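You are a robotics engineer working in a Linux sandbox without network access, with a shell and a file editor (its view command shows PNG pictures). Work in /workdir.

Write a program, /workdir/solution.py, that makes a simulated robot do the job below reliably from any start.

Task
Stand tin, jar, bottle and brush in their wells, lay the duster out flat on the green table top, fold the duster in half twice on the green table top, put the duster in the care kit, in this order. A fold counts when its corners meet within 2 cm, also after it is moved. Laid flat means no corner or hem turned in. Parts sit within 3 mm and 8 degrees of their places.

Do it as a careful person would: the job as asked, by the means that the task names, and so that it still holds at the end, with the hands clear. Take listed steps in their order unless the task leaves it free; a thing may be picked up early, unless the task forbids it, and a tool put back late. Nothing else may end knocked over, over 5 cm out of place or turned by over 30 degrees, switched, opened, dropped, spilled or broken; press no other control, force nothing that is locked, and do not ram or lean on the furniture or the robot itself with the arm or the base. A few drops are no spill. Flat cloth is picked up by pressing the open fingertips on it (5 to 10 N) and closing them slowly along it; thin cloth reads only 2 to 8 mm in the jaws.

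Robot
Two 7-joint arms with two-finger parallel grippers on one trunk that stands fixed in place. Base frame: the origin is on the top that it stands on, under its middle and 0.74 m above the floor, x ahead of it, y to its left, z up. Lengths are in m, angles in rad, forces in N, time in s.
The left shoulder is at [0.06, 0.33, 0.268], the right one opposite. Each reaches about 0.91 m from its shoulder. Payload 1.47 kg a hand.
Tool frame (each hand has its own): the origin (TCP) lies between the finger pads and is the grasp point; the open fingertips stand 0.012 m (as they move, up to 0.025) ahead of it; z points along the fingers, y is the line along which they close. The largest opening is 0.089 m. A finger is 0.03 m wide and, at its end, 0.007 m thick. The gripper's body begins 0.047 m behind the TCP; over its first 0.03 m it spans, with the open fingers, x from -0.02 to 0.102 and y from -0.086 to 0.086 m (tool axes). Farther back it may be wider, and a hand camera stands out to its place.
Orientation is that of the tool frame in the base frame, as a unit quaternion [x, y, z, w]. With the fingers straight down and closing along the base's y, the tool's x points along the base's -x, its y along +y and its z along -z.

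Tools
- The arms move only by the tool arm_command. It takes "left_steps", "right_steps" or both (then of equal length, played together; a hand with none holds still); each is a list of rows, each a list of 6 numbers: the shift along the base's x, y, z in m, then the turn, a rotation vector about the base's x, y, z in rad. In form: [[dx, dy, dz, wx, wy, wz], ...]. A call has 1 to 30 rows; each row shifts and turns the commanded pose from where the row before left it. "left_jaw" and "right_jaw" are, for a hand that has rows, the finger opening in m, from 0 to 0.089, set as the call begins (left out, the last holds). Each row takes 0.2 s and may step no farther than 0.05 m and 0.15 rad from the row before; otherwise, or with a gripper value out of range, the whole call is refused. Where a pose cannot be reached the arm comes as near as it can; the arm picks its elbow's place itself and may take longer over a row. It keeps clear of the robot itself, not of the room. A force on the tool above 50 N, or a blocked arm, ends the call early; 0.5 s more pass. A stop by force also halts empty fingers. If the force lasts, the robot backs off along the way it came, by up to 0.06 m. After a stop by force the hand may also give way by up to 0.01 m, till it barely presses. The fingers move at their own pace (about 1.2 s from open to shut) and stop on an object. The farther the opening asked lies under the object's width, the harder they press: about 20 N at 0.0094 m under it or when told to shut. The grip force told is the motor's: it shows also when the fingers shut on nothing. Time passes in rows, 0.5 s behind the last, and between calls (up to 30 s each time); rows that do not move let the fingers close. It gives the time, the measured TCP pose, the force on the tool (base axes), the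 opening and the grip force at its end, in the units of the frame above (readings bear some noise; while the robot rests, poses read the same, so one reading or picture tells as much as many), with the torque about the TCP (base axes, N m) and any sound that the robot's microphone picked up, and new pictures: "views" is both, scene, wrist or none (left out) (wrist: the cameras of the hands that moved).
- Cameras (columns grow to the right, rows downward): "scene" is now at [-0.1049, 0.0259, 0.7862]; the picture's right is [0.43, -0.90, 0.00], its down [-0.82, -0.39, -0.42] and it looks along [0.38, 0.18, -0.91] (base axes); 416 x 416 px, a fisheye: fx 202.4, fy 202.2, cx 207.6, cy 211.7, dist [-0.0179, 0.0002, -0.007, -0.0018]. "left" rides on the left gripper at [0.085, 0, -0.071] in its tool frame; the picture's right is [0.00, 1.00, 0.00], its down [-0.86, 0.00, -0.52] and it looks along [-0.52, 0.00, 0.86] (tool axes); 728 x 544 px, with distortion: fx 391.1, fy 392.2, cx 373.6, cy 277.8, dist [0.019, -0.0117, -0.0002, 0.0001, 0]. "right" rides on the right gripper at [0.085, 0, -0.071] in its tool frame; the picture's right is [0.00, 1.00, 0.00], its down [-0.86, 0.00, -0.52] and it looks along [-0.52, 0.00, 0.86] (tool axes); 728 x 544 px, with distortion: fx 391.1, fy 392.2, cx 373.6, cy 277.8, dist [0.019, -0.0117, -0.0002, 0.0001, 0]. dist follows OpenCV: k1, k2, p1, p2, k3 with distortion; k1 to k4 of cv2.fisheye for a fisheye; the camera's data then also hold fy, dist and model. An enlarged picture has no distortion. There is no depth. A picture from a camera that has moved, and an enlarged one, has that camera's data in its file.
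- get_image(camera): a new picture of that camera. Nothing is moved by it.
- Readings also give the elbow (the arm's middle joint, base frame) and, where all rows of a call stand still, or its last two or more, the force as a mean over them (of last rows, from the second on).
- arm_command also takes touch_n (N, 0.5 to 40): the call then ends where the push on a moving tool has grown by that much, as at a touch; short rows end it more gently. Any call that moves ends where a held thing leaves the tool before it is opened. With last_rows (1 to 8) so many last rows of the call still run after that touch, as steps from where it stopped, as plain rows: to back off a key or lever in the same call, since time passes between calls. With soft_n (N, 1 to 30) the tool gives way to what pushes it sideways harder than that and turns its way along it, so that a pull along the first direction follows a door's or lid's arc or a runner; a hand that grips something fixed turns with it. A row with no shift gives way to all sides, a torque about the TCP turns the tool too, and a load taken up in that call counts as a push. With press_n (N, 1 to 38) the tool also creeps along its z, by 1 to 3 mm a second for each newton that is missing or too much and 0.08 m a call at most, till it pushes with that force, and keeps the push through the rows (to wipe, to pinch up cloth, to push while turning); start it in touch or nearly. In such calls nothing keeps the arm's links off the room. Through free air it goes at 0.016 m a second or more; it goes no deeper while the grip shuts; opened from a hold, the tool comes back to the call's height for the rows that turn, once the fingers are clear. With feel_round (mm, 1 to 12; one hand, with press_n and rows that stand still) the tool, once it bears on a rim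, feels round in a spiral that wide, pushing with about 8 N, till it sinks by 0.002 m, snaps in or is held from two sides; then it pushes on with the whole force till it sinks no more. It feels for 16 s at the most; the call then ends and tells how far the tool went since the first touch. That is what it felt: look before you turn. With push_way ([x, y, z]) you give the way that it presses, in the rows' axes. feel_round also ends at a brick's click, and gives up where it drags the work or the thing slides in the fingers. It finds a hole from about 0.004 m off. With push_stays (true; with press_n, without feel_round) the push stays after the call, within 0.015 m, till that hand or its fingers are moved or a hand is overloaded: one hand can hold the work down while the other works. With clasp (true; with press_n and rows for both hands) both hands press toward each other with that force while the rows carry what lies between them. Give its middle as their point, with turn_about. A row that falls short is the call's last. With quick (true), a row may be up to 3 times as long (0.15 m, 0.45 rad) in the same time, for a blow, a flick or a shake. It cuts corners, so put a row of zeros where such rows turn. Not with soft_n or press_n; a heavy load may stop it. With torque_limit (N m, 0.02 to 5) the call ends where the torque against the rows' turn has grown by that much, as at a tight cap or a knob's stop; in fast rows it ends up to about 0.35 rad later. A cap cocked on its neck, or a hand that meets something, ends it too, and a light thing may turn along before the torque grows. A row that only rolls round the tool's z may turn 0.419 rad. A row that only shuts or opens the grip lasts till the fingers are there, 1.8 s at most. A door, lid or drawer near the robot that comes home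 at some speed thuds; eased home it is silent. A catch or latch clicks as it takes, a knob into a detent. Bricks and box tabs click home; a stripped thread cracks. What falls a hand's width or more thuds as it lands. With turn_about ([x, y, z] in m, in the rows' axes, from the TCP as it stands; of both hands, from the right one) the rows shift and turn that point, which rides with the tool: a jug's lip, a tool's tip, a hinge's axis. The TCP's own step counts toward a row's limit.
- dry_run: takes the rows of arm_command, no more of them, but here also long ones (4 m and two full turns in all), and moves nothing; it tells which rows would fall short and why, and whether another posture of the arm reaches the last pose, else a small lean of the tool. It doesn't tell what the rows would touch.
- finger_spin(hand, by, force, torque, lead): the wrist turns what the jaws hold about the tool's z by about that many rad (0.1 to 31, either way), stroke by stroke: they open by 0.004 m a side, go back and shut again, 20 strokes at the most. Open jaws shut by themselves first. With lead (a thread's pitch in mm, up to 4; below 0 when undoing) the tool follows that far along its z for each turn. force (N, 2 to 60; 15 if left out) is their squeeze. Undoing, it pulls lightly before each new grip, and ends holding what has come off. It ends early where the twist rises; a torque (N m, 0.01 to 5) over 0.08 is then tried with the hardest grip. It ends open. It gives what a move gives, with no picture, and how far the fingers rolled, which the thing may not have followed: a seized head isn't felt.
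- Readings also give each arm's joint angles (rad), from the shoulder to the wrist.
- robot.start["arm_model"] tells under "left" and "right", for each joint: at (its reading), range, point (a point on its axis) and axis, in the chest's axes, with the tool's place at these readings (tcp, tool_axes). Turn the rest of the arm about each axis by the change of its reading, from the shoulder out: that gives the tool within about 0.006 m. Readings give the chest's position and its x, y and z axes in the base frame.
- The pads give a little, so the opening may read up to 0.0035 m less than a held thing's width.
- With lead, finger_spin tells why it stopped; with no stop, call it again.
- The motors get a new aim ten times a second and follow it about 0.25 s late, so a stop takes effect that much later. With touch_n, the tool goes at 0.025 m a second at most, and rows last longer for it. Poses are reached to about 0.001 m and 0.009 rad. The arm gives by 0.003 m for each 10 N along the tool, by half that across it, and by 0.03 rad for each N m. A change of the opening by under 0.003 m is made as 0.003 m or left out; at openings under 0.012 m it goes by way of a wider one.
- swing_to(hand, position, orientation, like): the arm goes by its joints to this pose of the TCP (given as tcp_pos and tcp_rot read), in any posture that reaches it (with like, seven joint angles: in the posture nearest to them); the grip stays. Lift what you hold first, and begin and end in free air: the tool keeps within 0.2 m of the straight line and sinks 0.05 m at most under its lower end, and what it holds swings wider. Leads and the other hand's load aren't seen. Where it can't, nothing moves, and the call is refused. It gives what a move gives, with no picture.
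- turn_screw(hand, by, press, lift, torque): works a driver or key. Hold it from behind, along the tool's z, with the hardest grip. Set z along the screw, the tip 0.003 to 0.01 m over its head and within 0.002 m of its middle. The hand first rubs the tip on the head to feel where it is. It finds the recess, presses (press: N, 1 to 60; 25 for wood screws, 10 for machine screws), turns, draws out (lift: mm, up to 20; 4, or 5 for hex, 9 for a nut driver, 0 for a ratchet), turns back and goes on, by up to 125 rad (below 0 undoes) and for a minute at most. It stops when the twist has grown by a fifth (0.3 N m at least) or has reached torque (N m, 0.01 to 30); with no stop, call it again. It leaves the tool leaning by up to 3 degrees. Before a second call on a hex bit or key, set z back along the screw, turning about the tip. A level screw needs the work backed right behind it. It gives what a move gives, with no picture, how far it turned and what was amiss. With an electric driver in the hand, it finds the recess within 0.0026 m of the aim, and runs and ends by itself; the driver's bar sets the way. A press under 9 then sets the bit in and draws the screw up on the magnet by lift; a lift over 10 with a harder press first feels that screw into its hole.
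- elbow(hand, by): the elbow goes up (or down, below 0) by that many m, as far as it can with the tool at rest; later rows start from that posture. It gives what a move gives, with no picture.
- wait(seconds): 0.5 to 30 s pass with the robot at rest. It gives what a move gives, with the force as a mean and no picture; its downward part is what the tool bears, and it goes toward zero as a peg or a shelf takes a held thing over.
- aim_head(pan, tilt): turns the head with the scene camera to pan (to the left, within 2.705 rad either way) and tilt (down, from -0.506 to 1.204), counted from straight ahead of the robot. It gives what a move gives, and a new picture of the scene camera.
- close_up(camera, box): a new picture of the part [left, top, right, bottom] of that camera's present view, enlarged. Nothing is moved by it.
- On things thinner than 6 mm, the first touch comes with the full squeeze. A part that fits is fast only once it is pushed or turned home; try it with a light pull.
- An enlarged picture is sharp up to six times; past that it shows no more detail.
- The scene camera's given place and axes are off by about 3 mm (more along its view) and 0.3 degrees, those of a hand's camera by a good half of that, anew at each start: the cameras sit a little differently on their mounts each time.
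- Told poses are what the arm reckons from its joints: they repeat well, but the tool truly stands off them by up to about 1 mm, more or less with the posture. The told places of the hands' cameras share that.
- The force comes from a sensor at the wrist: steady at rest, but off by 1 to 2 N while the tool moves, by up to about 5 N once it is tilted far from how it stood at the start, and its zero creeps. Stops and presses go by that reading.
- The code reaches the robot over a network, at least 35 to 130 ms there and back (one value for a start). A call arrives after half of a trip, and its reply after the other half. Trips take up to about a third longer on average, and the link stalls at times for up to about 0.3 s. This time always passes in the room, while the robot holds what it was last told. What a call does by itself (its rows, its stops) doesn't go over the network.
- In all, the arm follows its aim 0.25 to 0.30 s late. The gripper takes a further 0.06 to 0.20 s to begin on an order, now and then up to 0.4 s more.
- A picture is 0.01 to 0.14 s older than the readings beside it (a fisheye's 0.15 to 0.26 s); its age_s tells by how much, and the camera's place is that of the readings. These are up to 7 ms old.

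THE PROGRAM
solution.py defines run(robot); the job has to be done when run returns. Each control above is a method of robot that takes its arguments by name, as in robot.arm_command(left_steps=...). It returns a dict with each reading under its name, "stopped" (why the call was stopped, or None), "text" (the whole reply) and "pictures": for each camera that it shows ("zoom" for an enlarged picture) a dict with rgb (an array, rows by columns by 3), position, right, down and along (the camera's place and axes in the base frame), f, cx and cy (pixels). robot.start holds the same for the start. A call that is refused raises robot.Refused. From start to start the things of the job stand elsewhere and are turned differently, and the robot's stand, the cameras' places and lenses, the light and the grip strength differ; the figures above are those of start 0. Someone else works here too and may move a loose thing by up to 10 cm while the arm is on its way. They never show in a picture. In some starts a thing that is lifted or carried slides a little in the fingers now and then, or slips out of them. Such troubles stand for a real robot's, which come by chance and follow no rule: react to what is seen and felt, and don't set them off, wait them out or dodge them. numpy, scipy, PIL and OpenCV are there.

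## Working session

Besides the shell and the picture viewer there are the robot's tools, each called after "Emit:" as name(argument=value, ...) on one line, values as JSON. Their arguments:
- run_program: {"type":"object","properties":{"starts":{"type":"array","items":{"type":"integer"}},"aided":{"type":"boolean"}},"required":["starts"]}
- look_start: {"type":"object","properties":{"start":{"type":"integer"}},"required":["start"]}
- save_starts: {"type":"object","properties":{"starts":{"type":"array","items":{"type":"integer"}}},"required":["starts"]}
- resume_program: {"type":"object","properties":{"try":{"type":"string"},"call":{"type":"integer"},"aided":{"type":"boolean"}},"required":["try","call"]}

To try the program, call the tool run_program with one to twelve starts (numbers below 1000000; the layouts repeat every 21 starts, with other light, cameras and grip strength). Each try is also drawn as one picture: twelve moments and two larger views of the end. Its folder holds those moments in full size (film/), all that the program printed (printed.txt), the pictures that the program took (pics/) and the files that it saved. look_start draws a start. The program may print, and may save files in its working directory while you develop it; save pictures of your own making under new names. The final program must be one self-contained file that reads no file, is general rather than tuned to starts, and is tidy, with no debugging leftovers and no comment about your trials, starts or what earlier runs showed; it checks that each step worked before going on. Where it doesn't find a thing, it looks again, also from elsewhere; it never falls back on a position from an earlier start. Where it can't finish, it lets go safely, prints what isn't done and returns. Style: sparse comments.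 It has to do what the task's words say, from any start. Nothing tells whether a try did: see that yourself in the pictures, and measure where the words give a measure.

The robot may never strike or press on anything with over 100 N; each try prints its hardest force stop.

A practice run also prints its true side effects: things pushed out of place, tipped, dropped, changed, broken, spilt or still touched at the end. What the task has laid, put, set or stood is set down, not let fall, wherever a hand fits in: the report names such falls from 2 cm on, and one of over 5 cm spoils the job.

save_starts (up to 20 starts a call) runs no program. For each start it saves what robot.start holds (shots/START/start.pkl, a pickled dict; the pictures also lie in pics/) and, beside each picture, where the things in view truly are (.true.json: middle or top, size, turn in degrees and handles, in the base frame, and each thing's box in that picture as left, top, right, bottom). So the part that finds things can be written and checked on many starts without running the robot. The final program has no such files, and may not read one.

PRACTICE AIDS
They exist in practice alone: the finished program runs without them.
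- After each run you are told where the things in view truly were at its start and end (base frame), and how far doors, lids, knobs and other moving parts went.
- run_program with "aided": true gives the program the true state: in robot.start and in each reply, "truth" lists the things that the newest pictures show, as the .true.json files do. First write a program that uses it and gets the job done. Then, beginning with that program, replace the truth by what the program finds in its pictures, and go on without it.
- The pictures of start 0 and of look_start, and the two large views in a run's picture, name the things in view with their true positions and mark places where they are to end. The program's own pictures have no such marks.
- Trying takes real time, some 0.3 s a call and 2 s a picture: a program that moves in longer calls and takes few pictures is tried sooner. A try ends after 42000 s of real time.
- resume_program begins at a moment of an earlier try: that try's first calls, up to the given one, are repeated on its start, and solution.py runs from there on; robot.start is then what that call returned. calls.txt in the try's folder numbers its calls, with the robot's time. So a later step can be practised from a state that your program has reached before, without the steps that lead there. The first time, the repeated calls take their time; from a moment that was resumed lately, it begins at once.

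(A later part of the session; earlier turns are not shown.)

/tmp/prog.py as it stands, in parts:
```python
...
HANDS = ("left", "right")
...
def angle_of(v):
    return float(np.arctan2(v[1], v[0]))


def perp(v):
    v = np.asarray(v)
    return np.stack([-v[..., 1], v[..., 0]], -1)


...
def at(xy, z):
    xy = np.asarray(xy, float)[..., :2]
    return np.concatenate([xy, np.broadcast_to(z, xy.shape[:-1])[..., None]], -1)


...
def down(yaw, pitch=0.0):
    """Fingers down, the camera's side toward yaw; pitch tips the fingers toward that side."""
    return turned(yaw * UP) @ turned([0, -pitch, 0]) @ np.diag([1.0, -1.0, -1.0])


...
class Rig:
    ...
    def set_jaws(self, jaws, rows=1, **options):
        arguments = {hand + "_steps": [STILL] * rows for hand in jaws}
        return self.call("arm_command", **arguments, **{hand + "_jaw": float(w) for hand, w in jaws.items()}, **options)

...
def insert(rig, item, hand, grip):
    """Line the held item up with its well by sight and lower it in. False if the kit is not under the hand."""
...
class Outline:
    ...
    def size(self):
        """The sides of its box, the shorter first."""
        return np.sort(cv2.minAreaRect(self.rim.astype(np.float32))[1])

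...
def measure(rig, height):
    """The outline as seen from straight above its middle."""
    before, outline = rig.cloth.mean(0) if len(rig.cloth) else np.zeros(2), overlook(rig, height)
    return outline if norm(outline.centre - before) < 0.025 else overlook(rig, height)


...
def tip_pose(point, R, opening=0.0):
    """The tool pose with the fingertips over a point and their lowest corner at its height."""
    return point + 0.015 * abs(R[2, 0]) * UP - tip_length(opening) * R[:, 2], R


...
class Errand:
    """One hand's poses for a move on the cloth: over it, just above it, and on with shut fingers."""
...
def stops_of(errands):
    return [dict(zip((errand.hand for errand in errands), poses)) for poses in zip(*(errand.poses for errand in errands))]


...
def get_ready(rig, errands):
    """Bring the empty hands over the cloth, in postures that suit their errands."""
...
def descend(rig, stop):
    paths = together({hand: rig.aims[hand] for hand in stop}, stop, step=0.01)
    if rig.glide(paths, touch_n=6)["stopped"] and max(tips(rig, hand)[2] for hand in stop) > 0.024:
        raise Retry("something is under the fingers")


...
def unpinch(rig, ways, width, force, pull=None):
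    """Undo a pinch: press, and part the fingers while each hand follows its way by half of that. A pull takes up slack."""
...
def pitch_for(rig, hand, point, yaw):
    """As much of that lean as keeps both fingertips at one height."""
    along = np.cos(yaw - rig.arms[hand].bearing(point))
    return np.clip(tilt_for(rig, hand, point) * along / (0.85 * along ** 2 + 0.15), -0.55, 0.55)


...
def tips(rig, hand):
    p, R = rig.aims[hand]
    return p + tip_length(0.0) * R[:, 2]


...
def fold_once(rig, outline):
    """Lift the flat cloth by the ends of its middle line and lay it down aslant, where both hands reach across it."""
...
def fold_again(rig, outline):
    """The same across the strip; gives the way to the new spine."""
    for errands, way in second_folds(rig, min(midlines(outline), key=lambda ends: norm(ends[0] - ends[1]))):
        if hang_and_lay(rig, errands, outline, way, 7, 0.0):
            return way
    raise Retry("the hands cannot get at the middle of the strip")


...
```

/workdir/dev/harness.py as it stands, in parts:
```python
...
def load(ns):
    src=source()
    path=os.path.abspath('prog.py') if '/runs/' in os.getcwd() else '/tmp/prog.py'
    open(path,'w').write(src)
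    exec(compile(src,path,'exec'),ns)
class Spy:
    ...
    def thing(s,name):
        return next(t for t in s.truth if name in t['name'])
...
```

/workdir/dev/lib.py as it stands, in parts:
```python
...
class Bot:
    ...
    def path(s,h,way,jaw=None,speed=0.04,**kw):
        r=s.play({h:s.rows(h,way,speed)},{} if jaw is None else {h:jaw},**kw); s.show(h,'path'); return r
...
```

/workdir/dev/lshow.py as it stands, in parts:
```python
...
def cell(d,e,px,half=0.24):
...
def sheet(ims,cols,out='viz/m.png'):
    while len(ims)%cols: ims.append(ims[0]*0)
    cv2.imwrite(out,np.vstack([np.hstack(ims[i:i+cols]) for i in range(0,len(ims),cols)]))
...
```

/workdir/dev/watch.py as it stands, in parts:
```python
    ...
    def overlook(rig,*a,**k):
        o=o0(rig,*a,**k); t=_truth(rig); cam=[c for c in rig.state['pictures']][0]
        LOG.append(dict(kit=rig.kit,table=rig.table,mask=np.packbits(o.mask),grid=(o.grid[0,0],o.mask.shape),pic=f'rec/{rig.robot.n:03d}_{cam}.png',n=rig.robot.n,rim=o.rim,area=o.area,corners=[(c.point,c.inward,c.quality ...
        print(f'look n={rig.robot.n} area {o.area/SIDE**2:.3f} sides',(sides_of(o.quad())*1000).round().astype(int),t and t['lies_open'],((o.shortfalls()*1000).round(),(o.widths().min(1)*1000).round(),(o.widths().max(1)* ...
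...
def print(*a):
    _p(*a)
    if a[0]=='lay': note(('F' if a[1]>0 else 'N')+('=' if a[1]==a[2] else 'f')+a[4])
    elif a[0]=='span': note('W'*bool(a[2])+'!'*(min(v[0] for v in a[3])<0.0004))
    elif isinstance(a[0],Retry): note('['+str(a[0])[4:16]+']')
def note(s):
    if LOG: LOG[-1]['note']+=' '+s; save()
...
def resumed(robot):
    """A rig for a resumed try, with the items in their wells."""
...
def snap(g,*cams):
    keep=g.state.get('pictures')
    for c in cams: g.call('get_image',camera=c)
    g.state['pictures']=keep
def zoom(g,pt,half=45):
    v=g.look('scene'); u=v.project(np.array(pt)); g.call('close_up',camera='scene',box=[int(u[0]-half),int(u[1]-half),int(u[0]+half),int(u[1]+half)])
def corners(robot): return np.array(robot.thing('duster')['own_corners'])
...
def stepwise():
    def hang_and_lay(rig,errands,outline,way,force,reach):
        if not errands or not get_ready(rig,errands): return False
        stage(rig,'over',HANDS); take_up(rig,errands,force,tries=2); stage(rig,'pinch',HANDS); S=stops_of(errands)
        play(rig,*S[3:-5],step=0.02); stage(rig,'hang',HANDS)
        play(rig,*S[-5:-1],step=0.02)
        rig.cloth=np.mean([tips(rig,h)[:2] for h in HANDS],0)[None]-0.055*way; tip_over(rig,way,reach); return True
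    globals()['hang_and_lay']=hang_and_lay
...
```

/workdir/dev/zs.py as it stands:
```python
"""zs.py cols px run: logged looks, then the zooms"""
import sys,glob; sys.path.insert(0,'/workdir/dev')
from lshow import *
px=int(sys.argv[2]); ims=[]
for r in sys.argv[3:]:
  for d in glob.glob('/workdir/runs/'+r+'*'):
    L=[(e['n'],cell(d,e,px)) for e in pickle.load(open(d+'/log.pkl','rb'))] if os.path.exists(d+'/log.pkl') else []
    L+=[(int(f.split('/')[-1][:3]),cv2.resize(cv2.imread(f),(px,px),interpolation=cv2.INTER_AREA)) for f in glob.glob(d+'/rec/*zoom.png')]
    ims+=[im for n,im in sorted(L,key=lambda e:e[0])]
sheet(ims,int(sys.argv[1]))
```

View /workdir/viz/m.png

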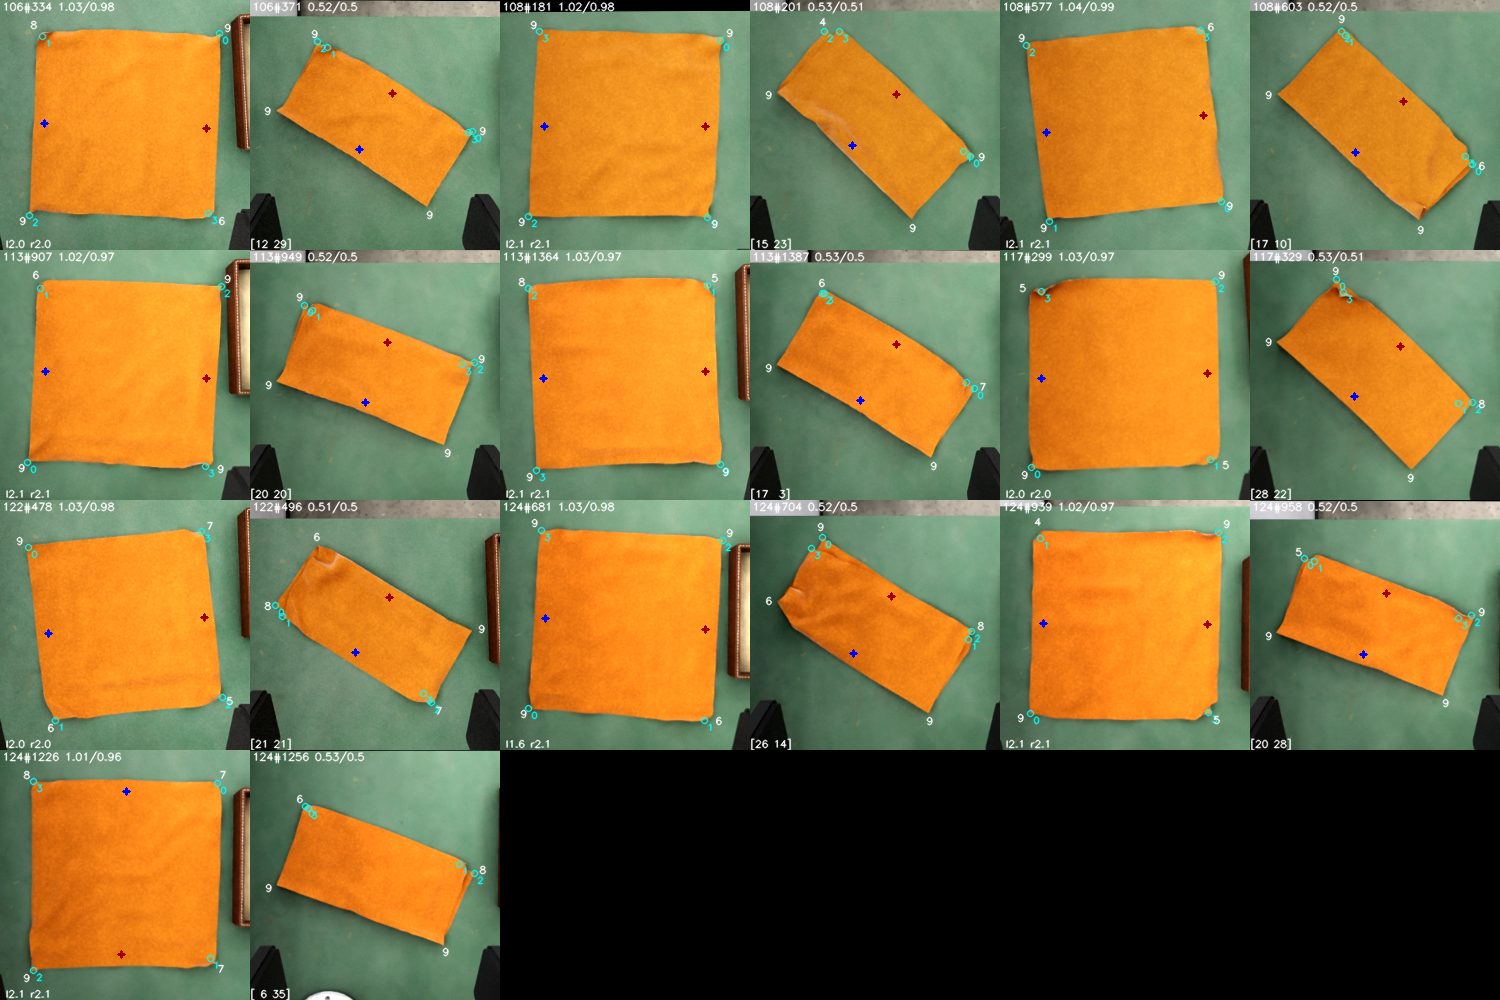

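```bash
cd /workdir && cat > /tmp/c2.py <<'E'
import sys,glob,pickle; sys.path.insert(0,'/workdir/dev')
from lshow import *
from scipy.spatial.distance import cdist
ims=[]
for d in sorted(glob.glob('/workdir/runs/09[05]_*')):
    L=pickle.load(open(d+'/log.pkl','rb')) if os.path.exists(d+'/log.pkl') else []
    for i,e in enumerate(L[1:],1):
        t=e['truth']; p=L[i-1]
        if not t: continue
        C=np.array(t['own_corners']); D=cdist(C,C)*1000; pr=min(([D[0,1],D[2,3]],[D[0,3],D[1,2]]),key=max)
        if p['area']>0.96*SIDE**2 and 0.4<e['area']/SIDE**2<0.62 and max(pr)<90 and 's2' not in p['note']:
            for f in L[i+1:i+4]:
                if not f['truth']: break
                C=np.array(f['truth']['own_corners']); D=cdist(C,C)*1000
                if D.max()>130: continue
                print(d[-12:],f['n'],np.round(pr),D.max().round(),((C-C.mean(0)*[1,1,0])*1000).round().astype(int).tolist(),f['note']); f['note']=str(D.max().round()); ims+=[cell(d,f,250)]
sheet(ims[:24],6)
E
python /tmp/c2.py
```

```text
090_start106 392 [12. 29.] 30.0 [[0, -3, 1], [-14, -1, 26], [10, -4, 8], [6, 8, 6]]  packet 30 [duster's cor]
090_start106 394 [12. 29.] 30.0 [[0, -3, 1], [-14, -1, 26], [10, -4, 8], [6, 8, 6]]  l2.0
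090_start108 221 [15. 23.] 39.0 [[-2, -7, 1], [14, 11, 9], [0, 12, 6], [-13, -17, 8]]  packet 39 [duster's cor]
090_start108 223 [15. 23.] 39.0 [[-2, -7, 1], [14, 11, 9], [0, 12, 6], [-13, -17, 8]]  l2.3
090_start108 623 [17. 10.] 42.0 [[-20, -7, 1], [4, 11, 3], [21, 4, 2], [-4, -9, 2]]  packet 42 [duster's cor]
090_start108 625 [17. 10.] 42.0 [[-20, -7, 1], [4, 11, 3], [21, 4, 2], [-4, -9, 2]]  FfBB l0.0 r2.1 l2.1 s149  [arms cannot ]
090_start113 972 [20. 20.] 71.0 [[36, 27, 11], [-9, -14, 13], [-15, -21, 1], [-12, 8, 9]]  packet 71 [duster's cor]
090_start113 974 [20. 20.] 71.0 [[36, 27, 11], [-9, -14, 13], [-15, -21, 1], [-12, 8, 9]]  NfDB l2.1 r1.6 s149  [arms cannot ]
090_start113 995 [20. 20.] 116.0 [[-54, -17, 1], [29, 20, 28], [-35, 10, 1], [61, -12, 13]]  l8.3
090_start113 1411 [17.  3.] 38.0 [[7, 4, 2], [-27, -2, 1], [11, -2, 1], [11, -1, 1]]  packet 38 [duster's cor]
090_start117 349 [28. 22.] 30.0 [[14, -5, 15], [-3, 6, 10], [-3, -9, 1], [-8, 10, 24]]  packet 30 [duster's cor]
090_start117 351 [28. 22.] 30.0 [[14, -5, 15], [-3, 6, 10], [-3, -9, 1], [-8, 10, 24]]  l3.6
090_start117 370 [28. 22.] 94.0 [[12, 45, 7], [-12, -36, 10], [-2, -48, 1], [3, 38, 11]]  FfBB l2.0 r8.0 [rm was block] [left arm cou]
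090_start122 515 [21. 21.] 34.0 [[12, 3, 1], [-10, 16, 1], [-6, -4, 1], [6, -14, 3]]  packet 34 [duster's cor]
090_start122 517 [21. 21.] 34.0 [[12, 3, 1], [-10, 16, 1], [-6, -4, 1], [6, -14, 3]]  x N=DD l2.0 r2.0 s150  [arms cannot ]
090_start124 727 [26. 14.] 80.0 [[10, 28, 35], [15, 14, 1], [-25, -35, 1], [2, -6, 5]]  packet 80 [duster's cor]
090_start124 729 [26. 14.] 80.0 [[10, 28, 35], [15, 14, 1], [-25, -35, 1], [2, -6, 5]]  x x x x NfDB l3.7 r2.3 s128  [arms cannot ]
090_start124 985 [20. 28.] 27.0 [[12, -3, 1], [-9, 0, 17], [-2, -11, 6], [0, 13, 3]]  packet 27 l11.5
090_start124 1008 [20. 28.] 93.0 [[-6, -17, 6], [-23, -11, 19], [55, 30, 35], [-28, -2, 9]] 
090_start124 1010 [20. 28.] 93.0 [[-6, -17, 6], [-23, -11, 19], [55, 30, 35], [-28, -2, 9]]  tray 93
```

View /workdir/viz/m.png

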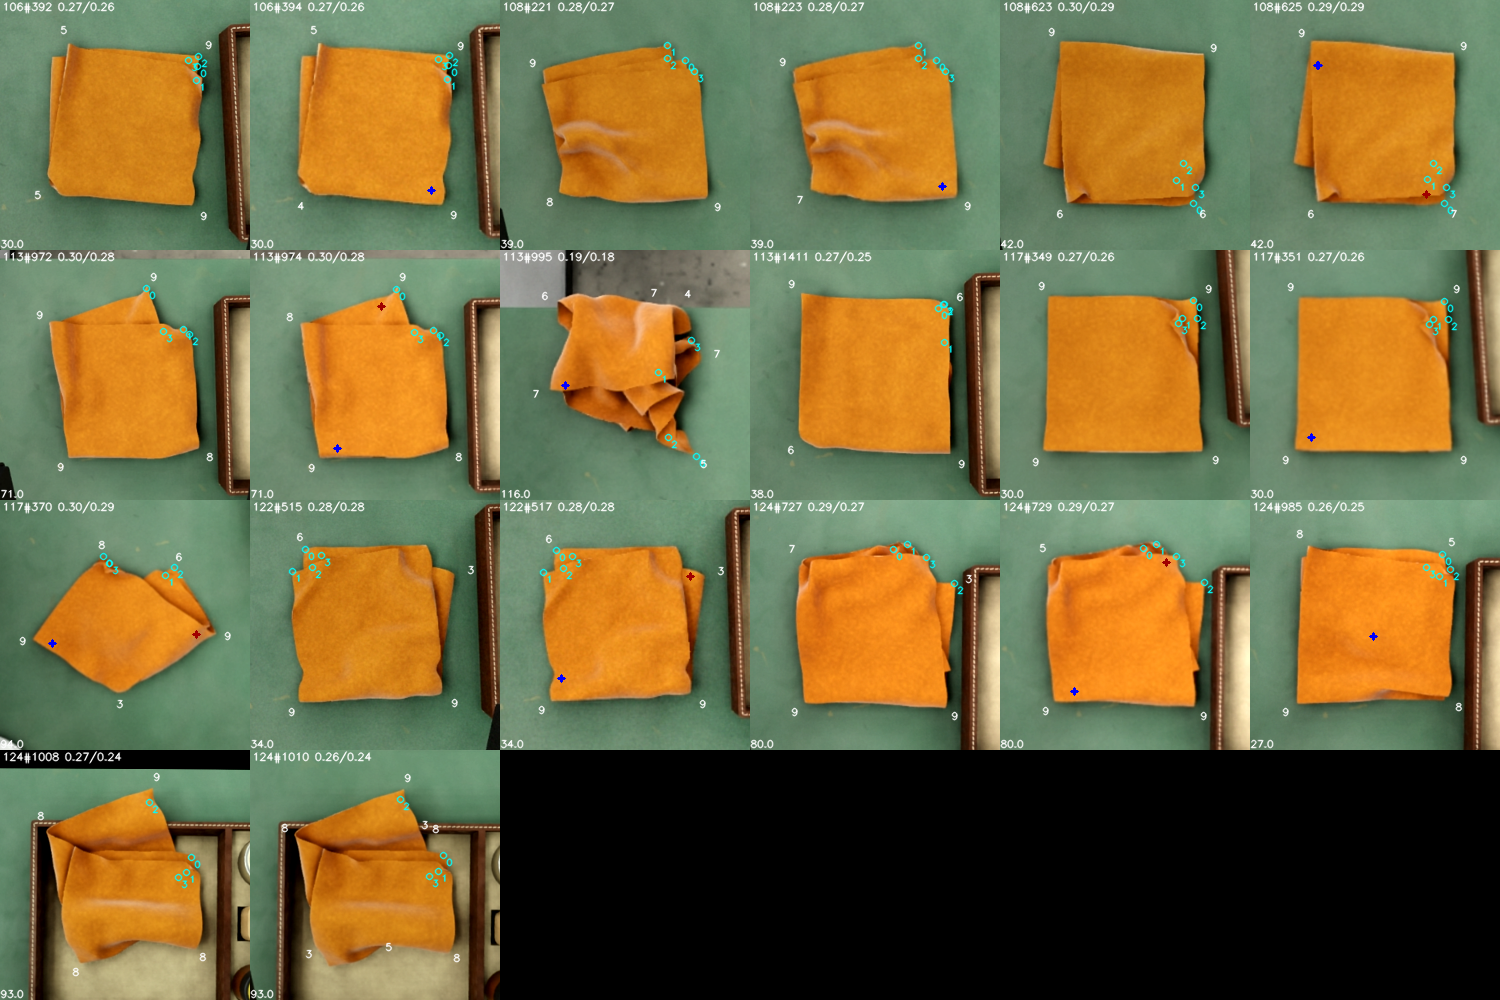

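```bash
cd /workdir && cat dev/flatfit.py | cut -c1-220; python dev/flatfit.py '095_*' | cut -c1-150 | head -70
```

```text
exec(open('/workdir/dev/smoke.py').read().split("if __name__")[0])
import sys
R=[];K=[]
for pat in sys.argv[1:]:
  for i,e in logs(pat):
    if e['area']<0.95*SIDE**2 or not e['truth']: continue
    o=outline_of(e); C=np.array(e['truth']['own_corners']); F=o.frame(); D=cdist(F,C[:,:2]); sf=o.shortfalls(); w=o.widths()
    for k in range(4): K.append((sf[k],D[k].min(),C[D[k].argmin(),2],D[k].argmin()%2))
    R.append((sf.max(),w.min(),np.percentile(w,80),sides_of(F).min(),D.min(1).max(),sides_of(C).min(),o.area/SIDE**2*1e-3*100,e['truth']['top_z']))
R=np.array(R)*1000; K=np.array(K)*1000; pickle.dump((R,K),open('/tmp/flatfit.pkl','wb'))
print(len(R))
for a,b in ((-9,0),(0,2),(2,4),(4,6),(6,8),(8,10),(10,14),(14,50)):
    S=K[(K[:,0]>=a)&(K[:,0]<b)]
    if len(S): print('shortfall',a,b,len(S),'resid pct',np.percentile(S[:,1],[10,50,75,90,97]).round(),'z',np.percentile(S[:,2],[50,90]).round())
print('sfmax wmin w80 framemin | resid sidemin area top'); print(R[np.argsort(R[:,0])[:14]].round().astype(int))
60
shortfall -9 0 61 resid pct [ 1.  5.  8. 11. 13.] z [ 8. 10.]
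shortfall 0 2 37 resid pct [ 2.  4.  6. 10. 18.] z [4. 9.]
shortfall 2 4 41 resid pct [ 2.  4.  6. 11. 12.] z [1. 8.]
shortfall 4 6 33 resid pct [ 3.  5.  7.  8. 13.] z [1. 9.]
shortfall 6 8 13 resid pct [ 2.  6. 10. 10. 13.] z [1. 9.]
shortfall 8 10 15 resid pct [ 6.  8.  9. 27. 37.] z [1. 4.]
shortfall 10 14 12 resid pct [11. 12. 13. 41. 44.] z [1. 3.]
shortfall 14 50 28 resid pct [23. 26. 29. 39. 46.] z [20. 20.]
sfmax wmin w80 framemin | resid sidemin area top
[[  1 283 291 281   9 284 100  10]
 [  3 285 292 286   8 285 100   9]
 [  4 280 292 277   9 281 100   9]
 [  4 275 288 272  13 253  97  15]
 [  4 284 290 284   5 284 100  11]
 [  4 285 292 284  10 279 101  12]
 [  5 276 289 277  12 274  98  13]
 [  5 284 294 279   6 286 103  12]
 [  5 258 295 255  28 230  97  18]
 [  5 278 290 274   7 272  99  15]
 [  6 283 290 283   7 280  99  12]
 [  6 265 288 259  12 240  96  15]
 [  6 279 292 279  13 273 100  13]
 [  6 279 290 279  11 272 100  13]]
```

```bash
cd /workdir && grep -n -A12 '^def let_lie' runs/066_start4/prog.py | cut -c1-200; grep -n -A14 '^def pinch' runs/066_start4/prog.py | cut -c1-200; ls runs/065_start4/rec runs/066_start4/rec | tr '\n' ' '; python - <<'E'
import cv2,glob,numpy as np
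fs=sorted(glob.glob('/workdir/runs/065_start4/rec/*zoom.png'))
fs+=[sorted(glob.glob('/workdir/runs/065_start4/rec/*left.png'))[-1],sorted(glob.glob('/workdir/runs/066_start4/rec/*left.png'))[-1]]
ims=[]
for f in fs:
    im=cv2.imread(f)
    if 'left' in f: im=im[100:460,190:550]
    ims.append(cv2.resize(im,(400,400),interpolation=cv2.INTER_AREA if im.shape[0]>400 else cv2.INTER_CUBIC))
cv2.imwrite('/workdir/viz/m.png',np.hstack(ims))
E
```

```text
1585:def let_lie(rig, outs):
1586-    """Open the fingers and brush the tips that they held outward."""
1587-    rig.glide({hand: [(rig.aims[hand][0] + at(t * out, z), rig.aims[hand][1]) for t, z in
1588-                      ((0, -0.004), (0, -0.004), (0.005, -0.004), (0.011, -0.004), (0.018, -0.004), (0.025, -0.004),
1589-                       (0.032, -0.003), (0.036, 0.015), (0.036, 0.05), (0.036, 0.085))]
1590-               for hand, out in outs.items()}, {hand: 0.024 for hand in outs})
1591-
1592-
1593-class Lay:
1594-    """The way of two hands that hang the cloth from a corner each and draw it onto the table, along x or against it."""
1595-
1596-    def __init__(self, rig, corners, way):
1597-        across = corners["left"].point - corners["right"].point
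1469:def pinch(rig, hands, force):
1470-    """Gather cloth between the pressing fingers. Only a last close from a narrow gap brings the full squeeze."""
1471-    press(rig, hands, force)
1472-    gaps = {hand: 0.005 for hand in hands}
1473-    for _ in range(3):
1474-        rig.set_jaws(gaps, 5, press_n=force, push_way=[0, 0, -1])
1475-        rig.set_jaws({hand: 0.0 for hand in gaps}, 4, press_n=force, push_way=[0, 0, -1])
1476-        gaps = {hand: max(0.005, rig.opening(hand) + 0.0035) for hand in gaps if rig.state[hand + "_finger_force"] < 12}
1477-        if not gaps:
1478-            return
1479-
1480-
1481-def take_up(rig, errands, force, tries=3):
1482-    """Go down and pinch; fingers that come up empty try again from a wider gap."""
1483-    for attempt in range(tries):
runs/065_start4/rec: 002_left.pkl 002_left.png 020_scene.pkl 020_scene.png 021_zoom.pkl 021_zoom.png 023_scene.pkl 023_scene.png 024_zoom.pkl 024_zoom.png 028_left.pkl 028_left.png  runs/066_start4/rec: 002_left.pkl 002_left.png 023_scene.pkl 023_scene.png 024_zoom.pkl 024_zoom.png 030_left.pkl 030_left.png 
```

View /workdir/viz/m.png

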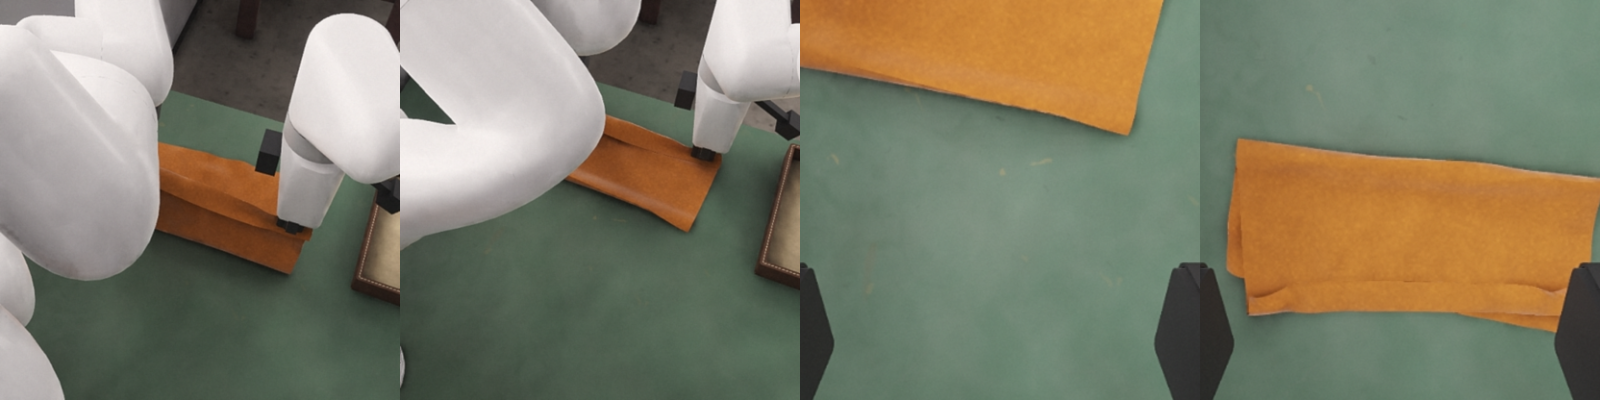

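```bash
cd /workdir && cat src/30_rig.py | sed -n 1,135p; cat dev/y1.py | cut -c1-240
```

```text
KIT_HALF, KIT_TOP = np.array([0.1525, 0.102]), 0.03
TRAY, TRAY_HALF, TRAY_FLOOR = np.array([0.0505, 0.0]), np.array([0.095, 0.095]), 0.005
INSERT, INSERT_HALF, INSERT_TOP = np.array([-0.0985, 0.0]), np.array([0.047, 0.095]), 0.024
WELL_FLOOR, WELL_PLAY = 0.012, 0.00075


class Rig:
    """The robot, with what is known of the room and moves that keep clear of it."""

    def __init__(self, robot):
        self.robot, self.state = robot, dict(robot.start)
        chest = np.array(self.state["chest position"])
        self.arms = {h: Arm(self.state["arm_model"][h], chest) for h in HANDS}
        self.aims = {hand: self.pose(hand) for hand in HANDS}
        self.table = None
        self.kit, self.berth, self.leeway = None, 0.0, 0.0
        self.things = {}

    def call(self, name, **arguments):
        reply = getattr(self.robot, name)(**arguments)
        self.state.update(reply)
        if "clock" in reply:
            for hand in HANDS:
                self.follow(hand, reply.get("stopped") or "press_n" in arguments)
        if "passed its limit" in reply["text"]:
            hand = "left" if "(left hand)" in reply["text"] else "right"
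            self.things[f"bump {len(self.things)}"] = hand_spheres(*self.pose(hand), self.opening(hand))
            raise Retry(f"the {hand} hand met something")
        if "was blocked" in reply["text"]:
            raise Retry("an arm was blocked")
        return reply

    def follow(self, hand, lost):
        """Rows add to the commanded pose, and the readings scatter round it: keep a mean."""
        (p, R), (now, S) = self.aims[hand], self.pose(hand)
        turn = rotvec_of(S @ R.T)
        share = 1.0 if lost or norm(now - p) > 0.0025 or norm(turn) > 0.02 else 0.25
        self.aims[hand] = p + share * (now - p), turned(share * turn) @ R

    def pose(self, hand):
        return np.array(self.state[hand + "_tcp_pos"]), Rotation.from_quat(self.state[hand + "_tcp_rot"]).as_matrix()

    def joints(self, hand):
        return np.array(self.state[hand + "_joint angles"])

    def opening(self, hand):
        return self.state[hand + "_opening"]

    def force(self, hand):
        return np.array(self.state[hand + "_contact_force"])

    def ground(self, s):
        """Height of what lies under each sphere."""
        if self.kit is None:
            return np.zeros(len(s))
        where, r = local(s, self.kit), s[:, 3:]
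        height = np.where((np.abs(where) < KIT_HALF + r + self.berth).all(1), KIT_TOP, 0.0)
        height[(np.abs(where - TRAY) < TRAY_HALF - r).all(1)] = TRAY_FLOOR
        height[(np.abs(where - INSERT) < INSERT_HALF - r).all(1)] = INSERT_TOP
        return height

    def room(self, hand, q, opening, partner=None, ignore=None):
        """Spare clearance of a posture, below zero where it is too near to anything."""
        arm = self.arms[hand]
        upper, lower, tool = arm.spheres(q, opening)
        if partner is None:
            partner = self.body(other(hand))
        moving = np.vstack([upper[5:], lower, tool])
        things = [s for name, s in self.things.items() if name != ignore]
        wide = min(self.table[3] - 0.005 - (moving[:, 1] + moving[:, 3]).max(),
                   gap(moving, TRUNK) - 0.015, gap(upper[5:], TRUNK) - 0.032, gap(moving, partner) - 0.01,
                   gap(tool, partner[:ARM_BEADS]) - 0.035, gap(moving[:-len(tool)], partner[ARM_BEADS:]) - 0.035,
                   gap(np.vstack([lower[3:], tool]), upper[:9]) - 0.01)
        return min(wide + self.leeway, (arm.slack(q) - 0.04) / 10,
                   (tool[:, :2] - tool[:, 3:] - [-0.06, min(self.table[2], -0.4) - 0.11]).min(),
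                   self.table[1] + 0.12 - (tool[:, 0] + tool[:, 3]).max(),
                   gap(tool, np.vstack(things)) - 0.004 if things else 1.0,
                   (tool[:, 2] - tool[:, 3] * 0.9 - self.ground(tool)).min() + 0.002,
                   (lower[:, 2] - lower[:, 3]).min() - 0.05)

    def body(self, hand, q=None, opening=None):
        return np.vstack(self.arms[hand].spheres(self.joints(hand) if q is None else q,
                                                 self.opening(hand) if opening is None else opening))

    def trace(self, hand, q, poses, opening, partner=None, ignore=None):
        """The postures along a path, or None if one is out of reach or too near to something."""
        partner = self.body(other(hand)) if partner is None else partner
        floor, postures = min(0.0, self.room(hand, q, opening, partner, ignore) - 0.001), []
        for p, R in poses:
            q = self.arms[hand].advance(q, p, R)
            if q is None or self.room(hand, q, opening, partner, ignore) < floor:
                return None
            postures.append(q)
        return postures

    def trace_both(self, paths, start=None, opening=0.01, strict=False, give=0.0):
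        """The postures at the end of paths played together, or None."""
        def room():
            return min(self.room(hand, q[hand], opening, self.body(other(hand), q[other(hand)], opening)) for hand in paths)

        q = {hand: self.joints(hand) for hand in HANDS} | (start or {})
        floor = 0.0 if strict else min(-give, room() - 0.001)
        for poses in zip(*paths.values()):
            for hand, pose in zip(paths, poses):
                q[hand] = self.arms[hand].advance(q[hand], *pose)
                if q[hand] is None:
                    return None
            if room() < floor:
                return None
        return q

    def postures(self, hand, p, R, opening, partner=None, ignore=None):
        for swivel in (0.8, 1.0, 0.55, 0.3, 0.0, -0.3) if hand == "left" else (0.0, -0.35, 0.35, -0.7, 0.7):
            q = self.arms[hand].posture(p, R, swivel)
            if q is None:
                return
            if self.room(hand, q, opening, partner, ignore) >= 0:
                yield q

    def set_elbow(self, hand, q):
        now, wanted = (self.arms[hand].fk(v)[2][3, 2] for v in (self.joints(hand), q))
        self.call("elbow", hand=hand, by=float(wanted - now))

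    def rows_ahead(self, path):
        """Tuck the left elbow in if need be; gives how many poses of its path it can follow before it needs that again."""
        arm, q = self.arms["left"], self.joints("left")
        tucked = arm.tucked(q)
        if tucked is not None and self.room("left", tucked, self.opening("left")) > -0.01:
            self.set_elbow("left", tucked)
            q = self.joints("left")
        limit, slack = max(self.table[3], self.leftmost(q) + 0.002), min(-0.01, arm.slack(q) - 0.02)
        for count, pose in enumerate(path, 1):
            q = arm.converge(q, *pose)
            if q is None or self.leftmost(q) > limit or arm.slack(q) < slack:
                if count == 1:
import sys; sys.path.insert(0,'/workdir/dev')
import harness,traceback,time; harness.load(globals()); exec(open('/workdir/dev/watch.py').read())
def show(g,hand,pt,label,half=0.05):
    wzoom(g,hand,at(pt,0.005),half); C=corners(g.robot); print(label,(C*1000).round().astype(int).tolist(),g.opening(hand))
def bend_back(g,o,k,depth=0.09,z=0.035):
    F=o.frame(); out=unit(F[k]-o.centre); hinge=F[k]-max(o.shortfalls()[k],0.0205)*out
    for hand,flip in itertools.product(HANDS,(1,-1)):
        yaw=angle_of(out)+flip*np.pi/2
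        pts=[(0,0.06,0.044),(0,0.007,0.044),(-0.004,0.02,0),(-0.03,0.05,0),(-0.06,0.052,0),(-depth,z,0),(-0.06,0.052,0),(-0.03,0.05,0),(0.002,0.018,0)]
        R=down(yaw,pitch_for(g,hand,at(hinge,0.0),yaw))
        e=Errand(g,hand,[tip_pose(at(hinge+t*out,h),R,w) for t,h,w in pts],0.044)
        if get_ready(g,[e]): break
    else: print('no way'); return
    print('hinge',hinge,out,R[:,2]); S=stops_of([e]); show(g,hand,hinge,'over'); descend(g,S[2]); g.set_jaws({hand:0.005}); g.set_jaws({hand:0.0}); show(g,hand,hinge,'shut')
    play(g,*S[3:7],step=0.02); snap(g,'scene'); print('bent',(corners(g.robot)*1000).round().astype(int).tolist(),g.opening(hand),(tips(g,hand)*1000).round())
    play(g,*S[7:],step=0.02); snap(g,'scene')
    g.set_jaws({hand:0.04}); g.shift(hand,0.06*UP,step=0.02); show(g,hand,hinge,'done')
def run(robot):
    robot,g=resumed(robot); g.cloth=np.array([[0.45,0.12]])
    try:
        overlook(g); o=overlook(g); k=o.shortfalls().argmax(); bend_back(g,o,k)
        o=overlook(g); cs(g,'end')
    except Exception: print('CRASH',traceback.format_exc()[-900:])
```

```bash
cd /workdir && cat >> dev/watch.py <<'E'
def mm(v): return str(np.round(np.array(v)*1000).astype(int).tolist()).replace(' ','')
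def rep(g,label,way=None):
    C=corners(g.robot); D3=cdist(C,C)*1000; D2=cdist(C[:,:2],C[:,:2])*1000
    if D2.max()>150:
        pr=min(([(0,1),(2,3)],[(0,3),(1,2)]),key=lambda p:max(D2[a] for a in p)); s=' '.join(f'{a}{b}:{D2[a,b]:.0f}/{D3[a,b]:.0f}{mm(C[a]-C[b])}' for a,b in pr)
    else: s=f'{D2.max():.0f}/{D3.max():.0f} {mm(C-C.mean(0)*[1,1,0])}'
    print(label,s,'top',g.robot.thing('duster')['top_z']); note(label+' '+s.split(' [')[0][:30]); return C
def seen(g,label,h=0.33):
    o=measure(g,h); rep(g,label+mm(o.size())); return o
E
cat > dev/a1.py <<'E'
import sys; sys.path.insert(0,'/workdir/dev')
import harness,traceback,time; harness.load(globals()); exec(open('/workdir/dev/watch.py').read())
def stroke(g,start,way,width=0.085,force=4):
    for hand,flip in itertools.product(HANDS[::-1],(1,-1)):
        yaw=angle_of(way)+flip*np.pi/2; R=down(yaw,pitch_for(g,hand,at(start,0.0),yaw))
        e=Errand(g,hand,[tip_pose(at(start+t*way,h),R) for t,h in ((0,0.06),(0,0.014),(width/2,0.014),(width/2,0.1))],0.02)
        if get_ready(g,[e]): break
    else: print('no way'); return
    g.set_jaws({hand:0.0}); descend(g,stops_of([e])[2]); unpinch(g,{hand:way},width,force)
def run(robot):
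    robot,g=resumed(robot); g.berth=0.008; g.cloth=np.array([[0.45,0.12]])
    try:
        overlook(g); o=overlook(g); fold_once(g,o); o=seen(g,'F1',0.39)
        stepwise(); globals()['stage']=lambda g,l,h:(zoom(g,np.mean([tips(g,k) for k in h],0)*[1,1,0.5],35) if l=='hang' else snap(g,'scene'),rep(g,l))
        way=fold_again(g,o); o=seen(g,'F2'); zoom(g,at(o.centre,0.0),28)
        C=corners(g.robot)[:,:2].mean(0); side=perp(way)*np.sign((C-o.centre)@perp(way)); front=(o.rim@way).max()
        for s in (0.045,-0.045): stroke(g,o.centre+(front-o.centre@way-0.012)*way+s*side,-way)
        o=seen(g,'iron2'); zoom(g,at(o.centre,0.0),28); back=(o.rim@-side).max()
        for s in (0.045,): stroke(g,o.centre-(back+o.centre@side-0.014)*side-s*way,side)
        o=seen(g,'iron1'); zoom(g,at(o.centre,0.0),28)
    except Exception: print('CRASH',traceback.format_exc()[-900:])
E
cp dev/a1.py solution.py; cat dev/l.sh; sed -n 1,200p dev/harness.py | cut -c1-200
```

```text
grep -hE '^## .|^      > [^s]' /workdir/runs/$1*/trace.txt | cut -c4-${2:-200}
"""Loads the program from src/ and wraps the robot to log and record."""
import glob, pickle, time, sys, os
import numpy as np, cv2
np.set_printoptions(precision=4, suppress=True, linewidth=170)
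def source():
    return ''.join(open(f).read() for f in sorted(glob.glob('/workdir/src/*.py')))
def load(ns):
    src=source()
    path=os.path.abspath('prog.py') if '/runs/' in os.getcwd() else '/tmp/prog.py'
    open(path,'w').write(src)
    exec(compile(src,path,'exec'),ns)
class Spy:
    def __init__(s,robot,loud=False):
        s.loud=loud; s.robot=robot; s.Refused=robot.Refused; s.start=dict(robot.start); s.n=0; s.t0=time.time(); s.tag=''; s.truth=s.start.get('truth'); s.last=s.start; s.k=0
        if 'arm_model' not in s.start:
            s.start['arm_model']=pickle.load(open('/workdir/shots/0/start.pkl','rb'))['arm_model']
        os.makedirs('rec',exist_ok=True)
    def __getattr__(s,name):
        def f(**kw):
            try: r=getattr(s.robot,name)(**kw)
            except s.Refused as e:
                open('trace.txt','a').write(f'   REFUSED {name} {str(e)[:300]}\n'); raise
            s.n+=1; s.last={**s.last,**r}
            if r.get('truth'): s.truth=r['truth']
            extra=[l for l in r['text'].split('\n') if not l.startswith(('clock','left_','right_','chest','head','hardest','stops so','left joints','right joints'))]
            hs=[h for h in('left','right') if h+'_steps' in kw or kw.get('hand')==h]
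            opts={k:(round(v,4) if isinstance(v,float) else v) for k,v in kw.items() if k not in('left_steps','right_steps','like','position','orientation','hand','box')}
            msg=f"[{s.n} t={r.get('clock')} {time.time()-s.t0:.0f}s] {name} {opts}"
            for h in hs:
                if h+'_tcp_pos' in r: msg+=f" {h[0].upper()} n={len(kw.get(h+'_steps',[]))} p={r[h+'_tcp_pos']} F={r[h+'_contact_force']} o={r[h+'_opening']}/{r[h+'_finger_force']}"
            if extra and name not in('get_image','close_up'): msg+='\n      > '+' | '.join(extra).replace("the force on the tool changed by as much as was asked; the commanded pose now lies on the row
            for c,p in r.get('pictures',{}).items():
                s.k+=1; fn=f'rec/{s.n:03d}_{c}'
                cv2.imwrite(fn+'.png',p['rgb'][...,::-1])
                pickle.dump(({k:v for k,v in p.items() if k!='rgb'},{k:v for k,v in s.last.items() if k not in('pictures','text','arm_model')},s.tag),open(fn+'.pkl','wb'))
                for t in r.get('truth',[]):
                    if t['name']=='duster' and s.tag.startswith('cloth'): msg+=f"\n      cloth {t['own_corners']} open {t['lies_open']} top {t['top_z']} "+str({k:v for k,v in t.items() if k not in('ow
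            (print(msg,flush=True) if s.loud else 0); open('trace.txt','a').write(msg+'\n'+''.join(f"      q{h[0]} {r.get(h+'_joint angles')}\n" for h in hs))
            return r
        return f
    def thing(s,name):
        return next(t for t in s.truth if name in t['name'])
def rec(fn):
    p,st,tag=pickle.load(open(fn[:-4]+'.pkl','rb')); p['rgb']=np.ascontiguousarray(cv2.imread(fn[:-4]+'.png')[...,::-1]); return p,st,tag
def quiet(ns):
    def p(*a): open('trace.txt','a').write('## '+' '.join(str(x) for x in a)+'\n')
    ns['print']=p
```

Emit:
resume_program(try="095_start130", call=311, aided=true)

```text
start 130: the program ran to its end; ended at 831 s after 131 calls; force stops 0; side effects: none; picture: runs/103_start130/film.png
truly, at the start (base frame, m): care kit middle [0.46, -0.238, 0.015], turned 89.0 degrees; horsehair brush middle [0.238, -0.107, 0.018], turned 162.0 degrees; balm tin middle [0.263, -0.349, 0.014], turned -115.0 degrees; wax jar middle [0.166, -0.18, 0.021], turned 34.0 degrees; lotion bottle middle [0.327, 0.007, 0.042], turned 154.0 degrees; duster middle [0.32, 0.21, 0.016], its own corners [[0.358, 0.094, 0.001], [0.325, 0.194, 0.001], [0.223, 0.299, 0.001], [0.392, 0.233, 0.001]], 25% lying open; green table top top [0.25, 0.012, 0.0], turned 0.0 degrees; care kit top [0.461, -0.188, 0.005], turned 89.0 degrees
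truly, at the end (base frame, m): care kit middle [0.46, -0.238, 0.015], turned 89.0 degrees; horsehair brush middle [0.458, -0.337, 0.03], turned 179.0 degrees; balm tin middle [0.521, -0.325, 0.026], turned -111.0 degrees; wax jar middle [0.395, -0.314, 0.033], turned -22.0 degrees; lotion bottle middle [0.392, -0.36, 0.054], turned 9.0 degrees; duster middle [0.366, 0.025, 0.005], its own corners [[0.328, -0.073, 0.009], [0.352, -0.058, 0.001], [0.335, -0.065, 0.001], [0.326, -0.069, 0.001]], 27% lying open; green table top top [0.25, 0.012, 0.0], turned 0.0 degrees; care kit top [0.461, -0.188, 0.005], turned 89.0 degrees
```

```bash
cd /workdir; sh dev/l.sh 103 200 | grep -v '^look\|pinched'; python dev/zs.py 5 300 103
```

```text
F1[148,298] 03:7/10[1,-7,7] 12:10/10[3,-10,0] top 0.016
over 03:7/10[1,-7,7] 12:10/10[3,-10,0] top 0.016
pinch 03:5/9[4,-3,7] 12:9/9[-3,-9,0] top 0.037
hang 27/28 [[-18,-3,26],[9,2,31],[5,0,22],[3,0,20]] top 0.175
F2[147,151] 30/31 [[-11,-1,8],[19,-2,1],[0,-1,1],[-10,3,1]] top 0.027
iron2[146,156] 30/31 [[-11,0,8],[19,-4,1],[1,-1,1],[-10,4,1]] top 0.032
iron1[147,156] 28/29 [[-7,-7,9],[17,8,1],[0,1,1],[-9,-3,1]] top 0.031
```

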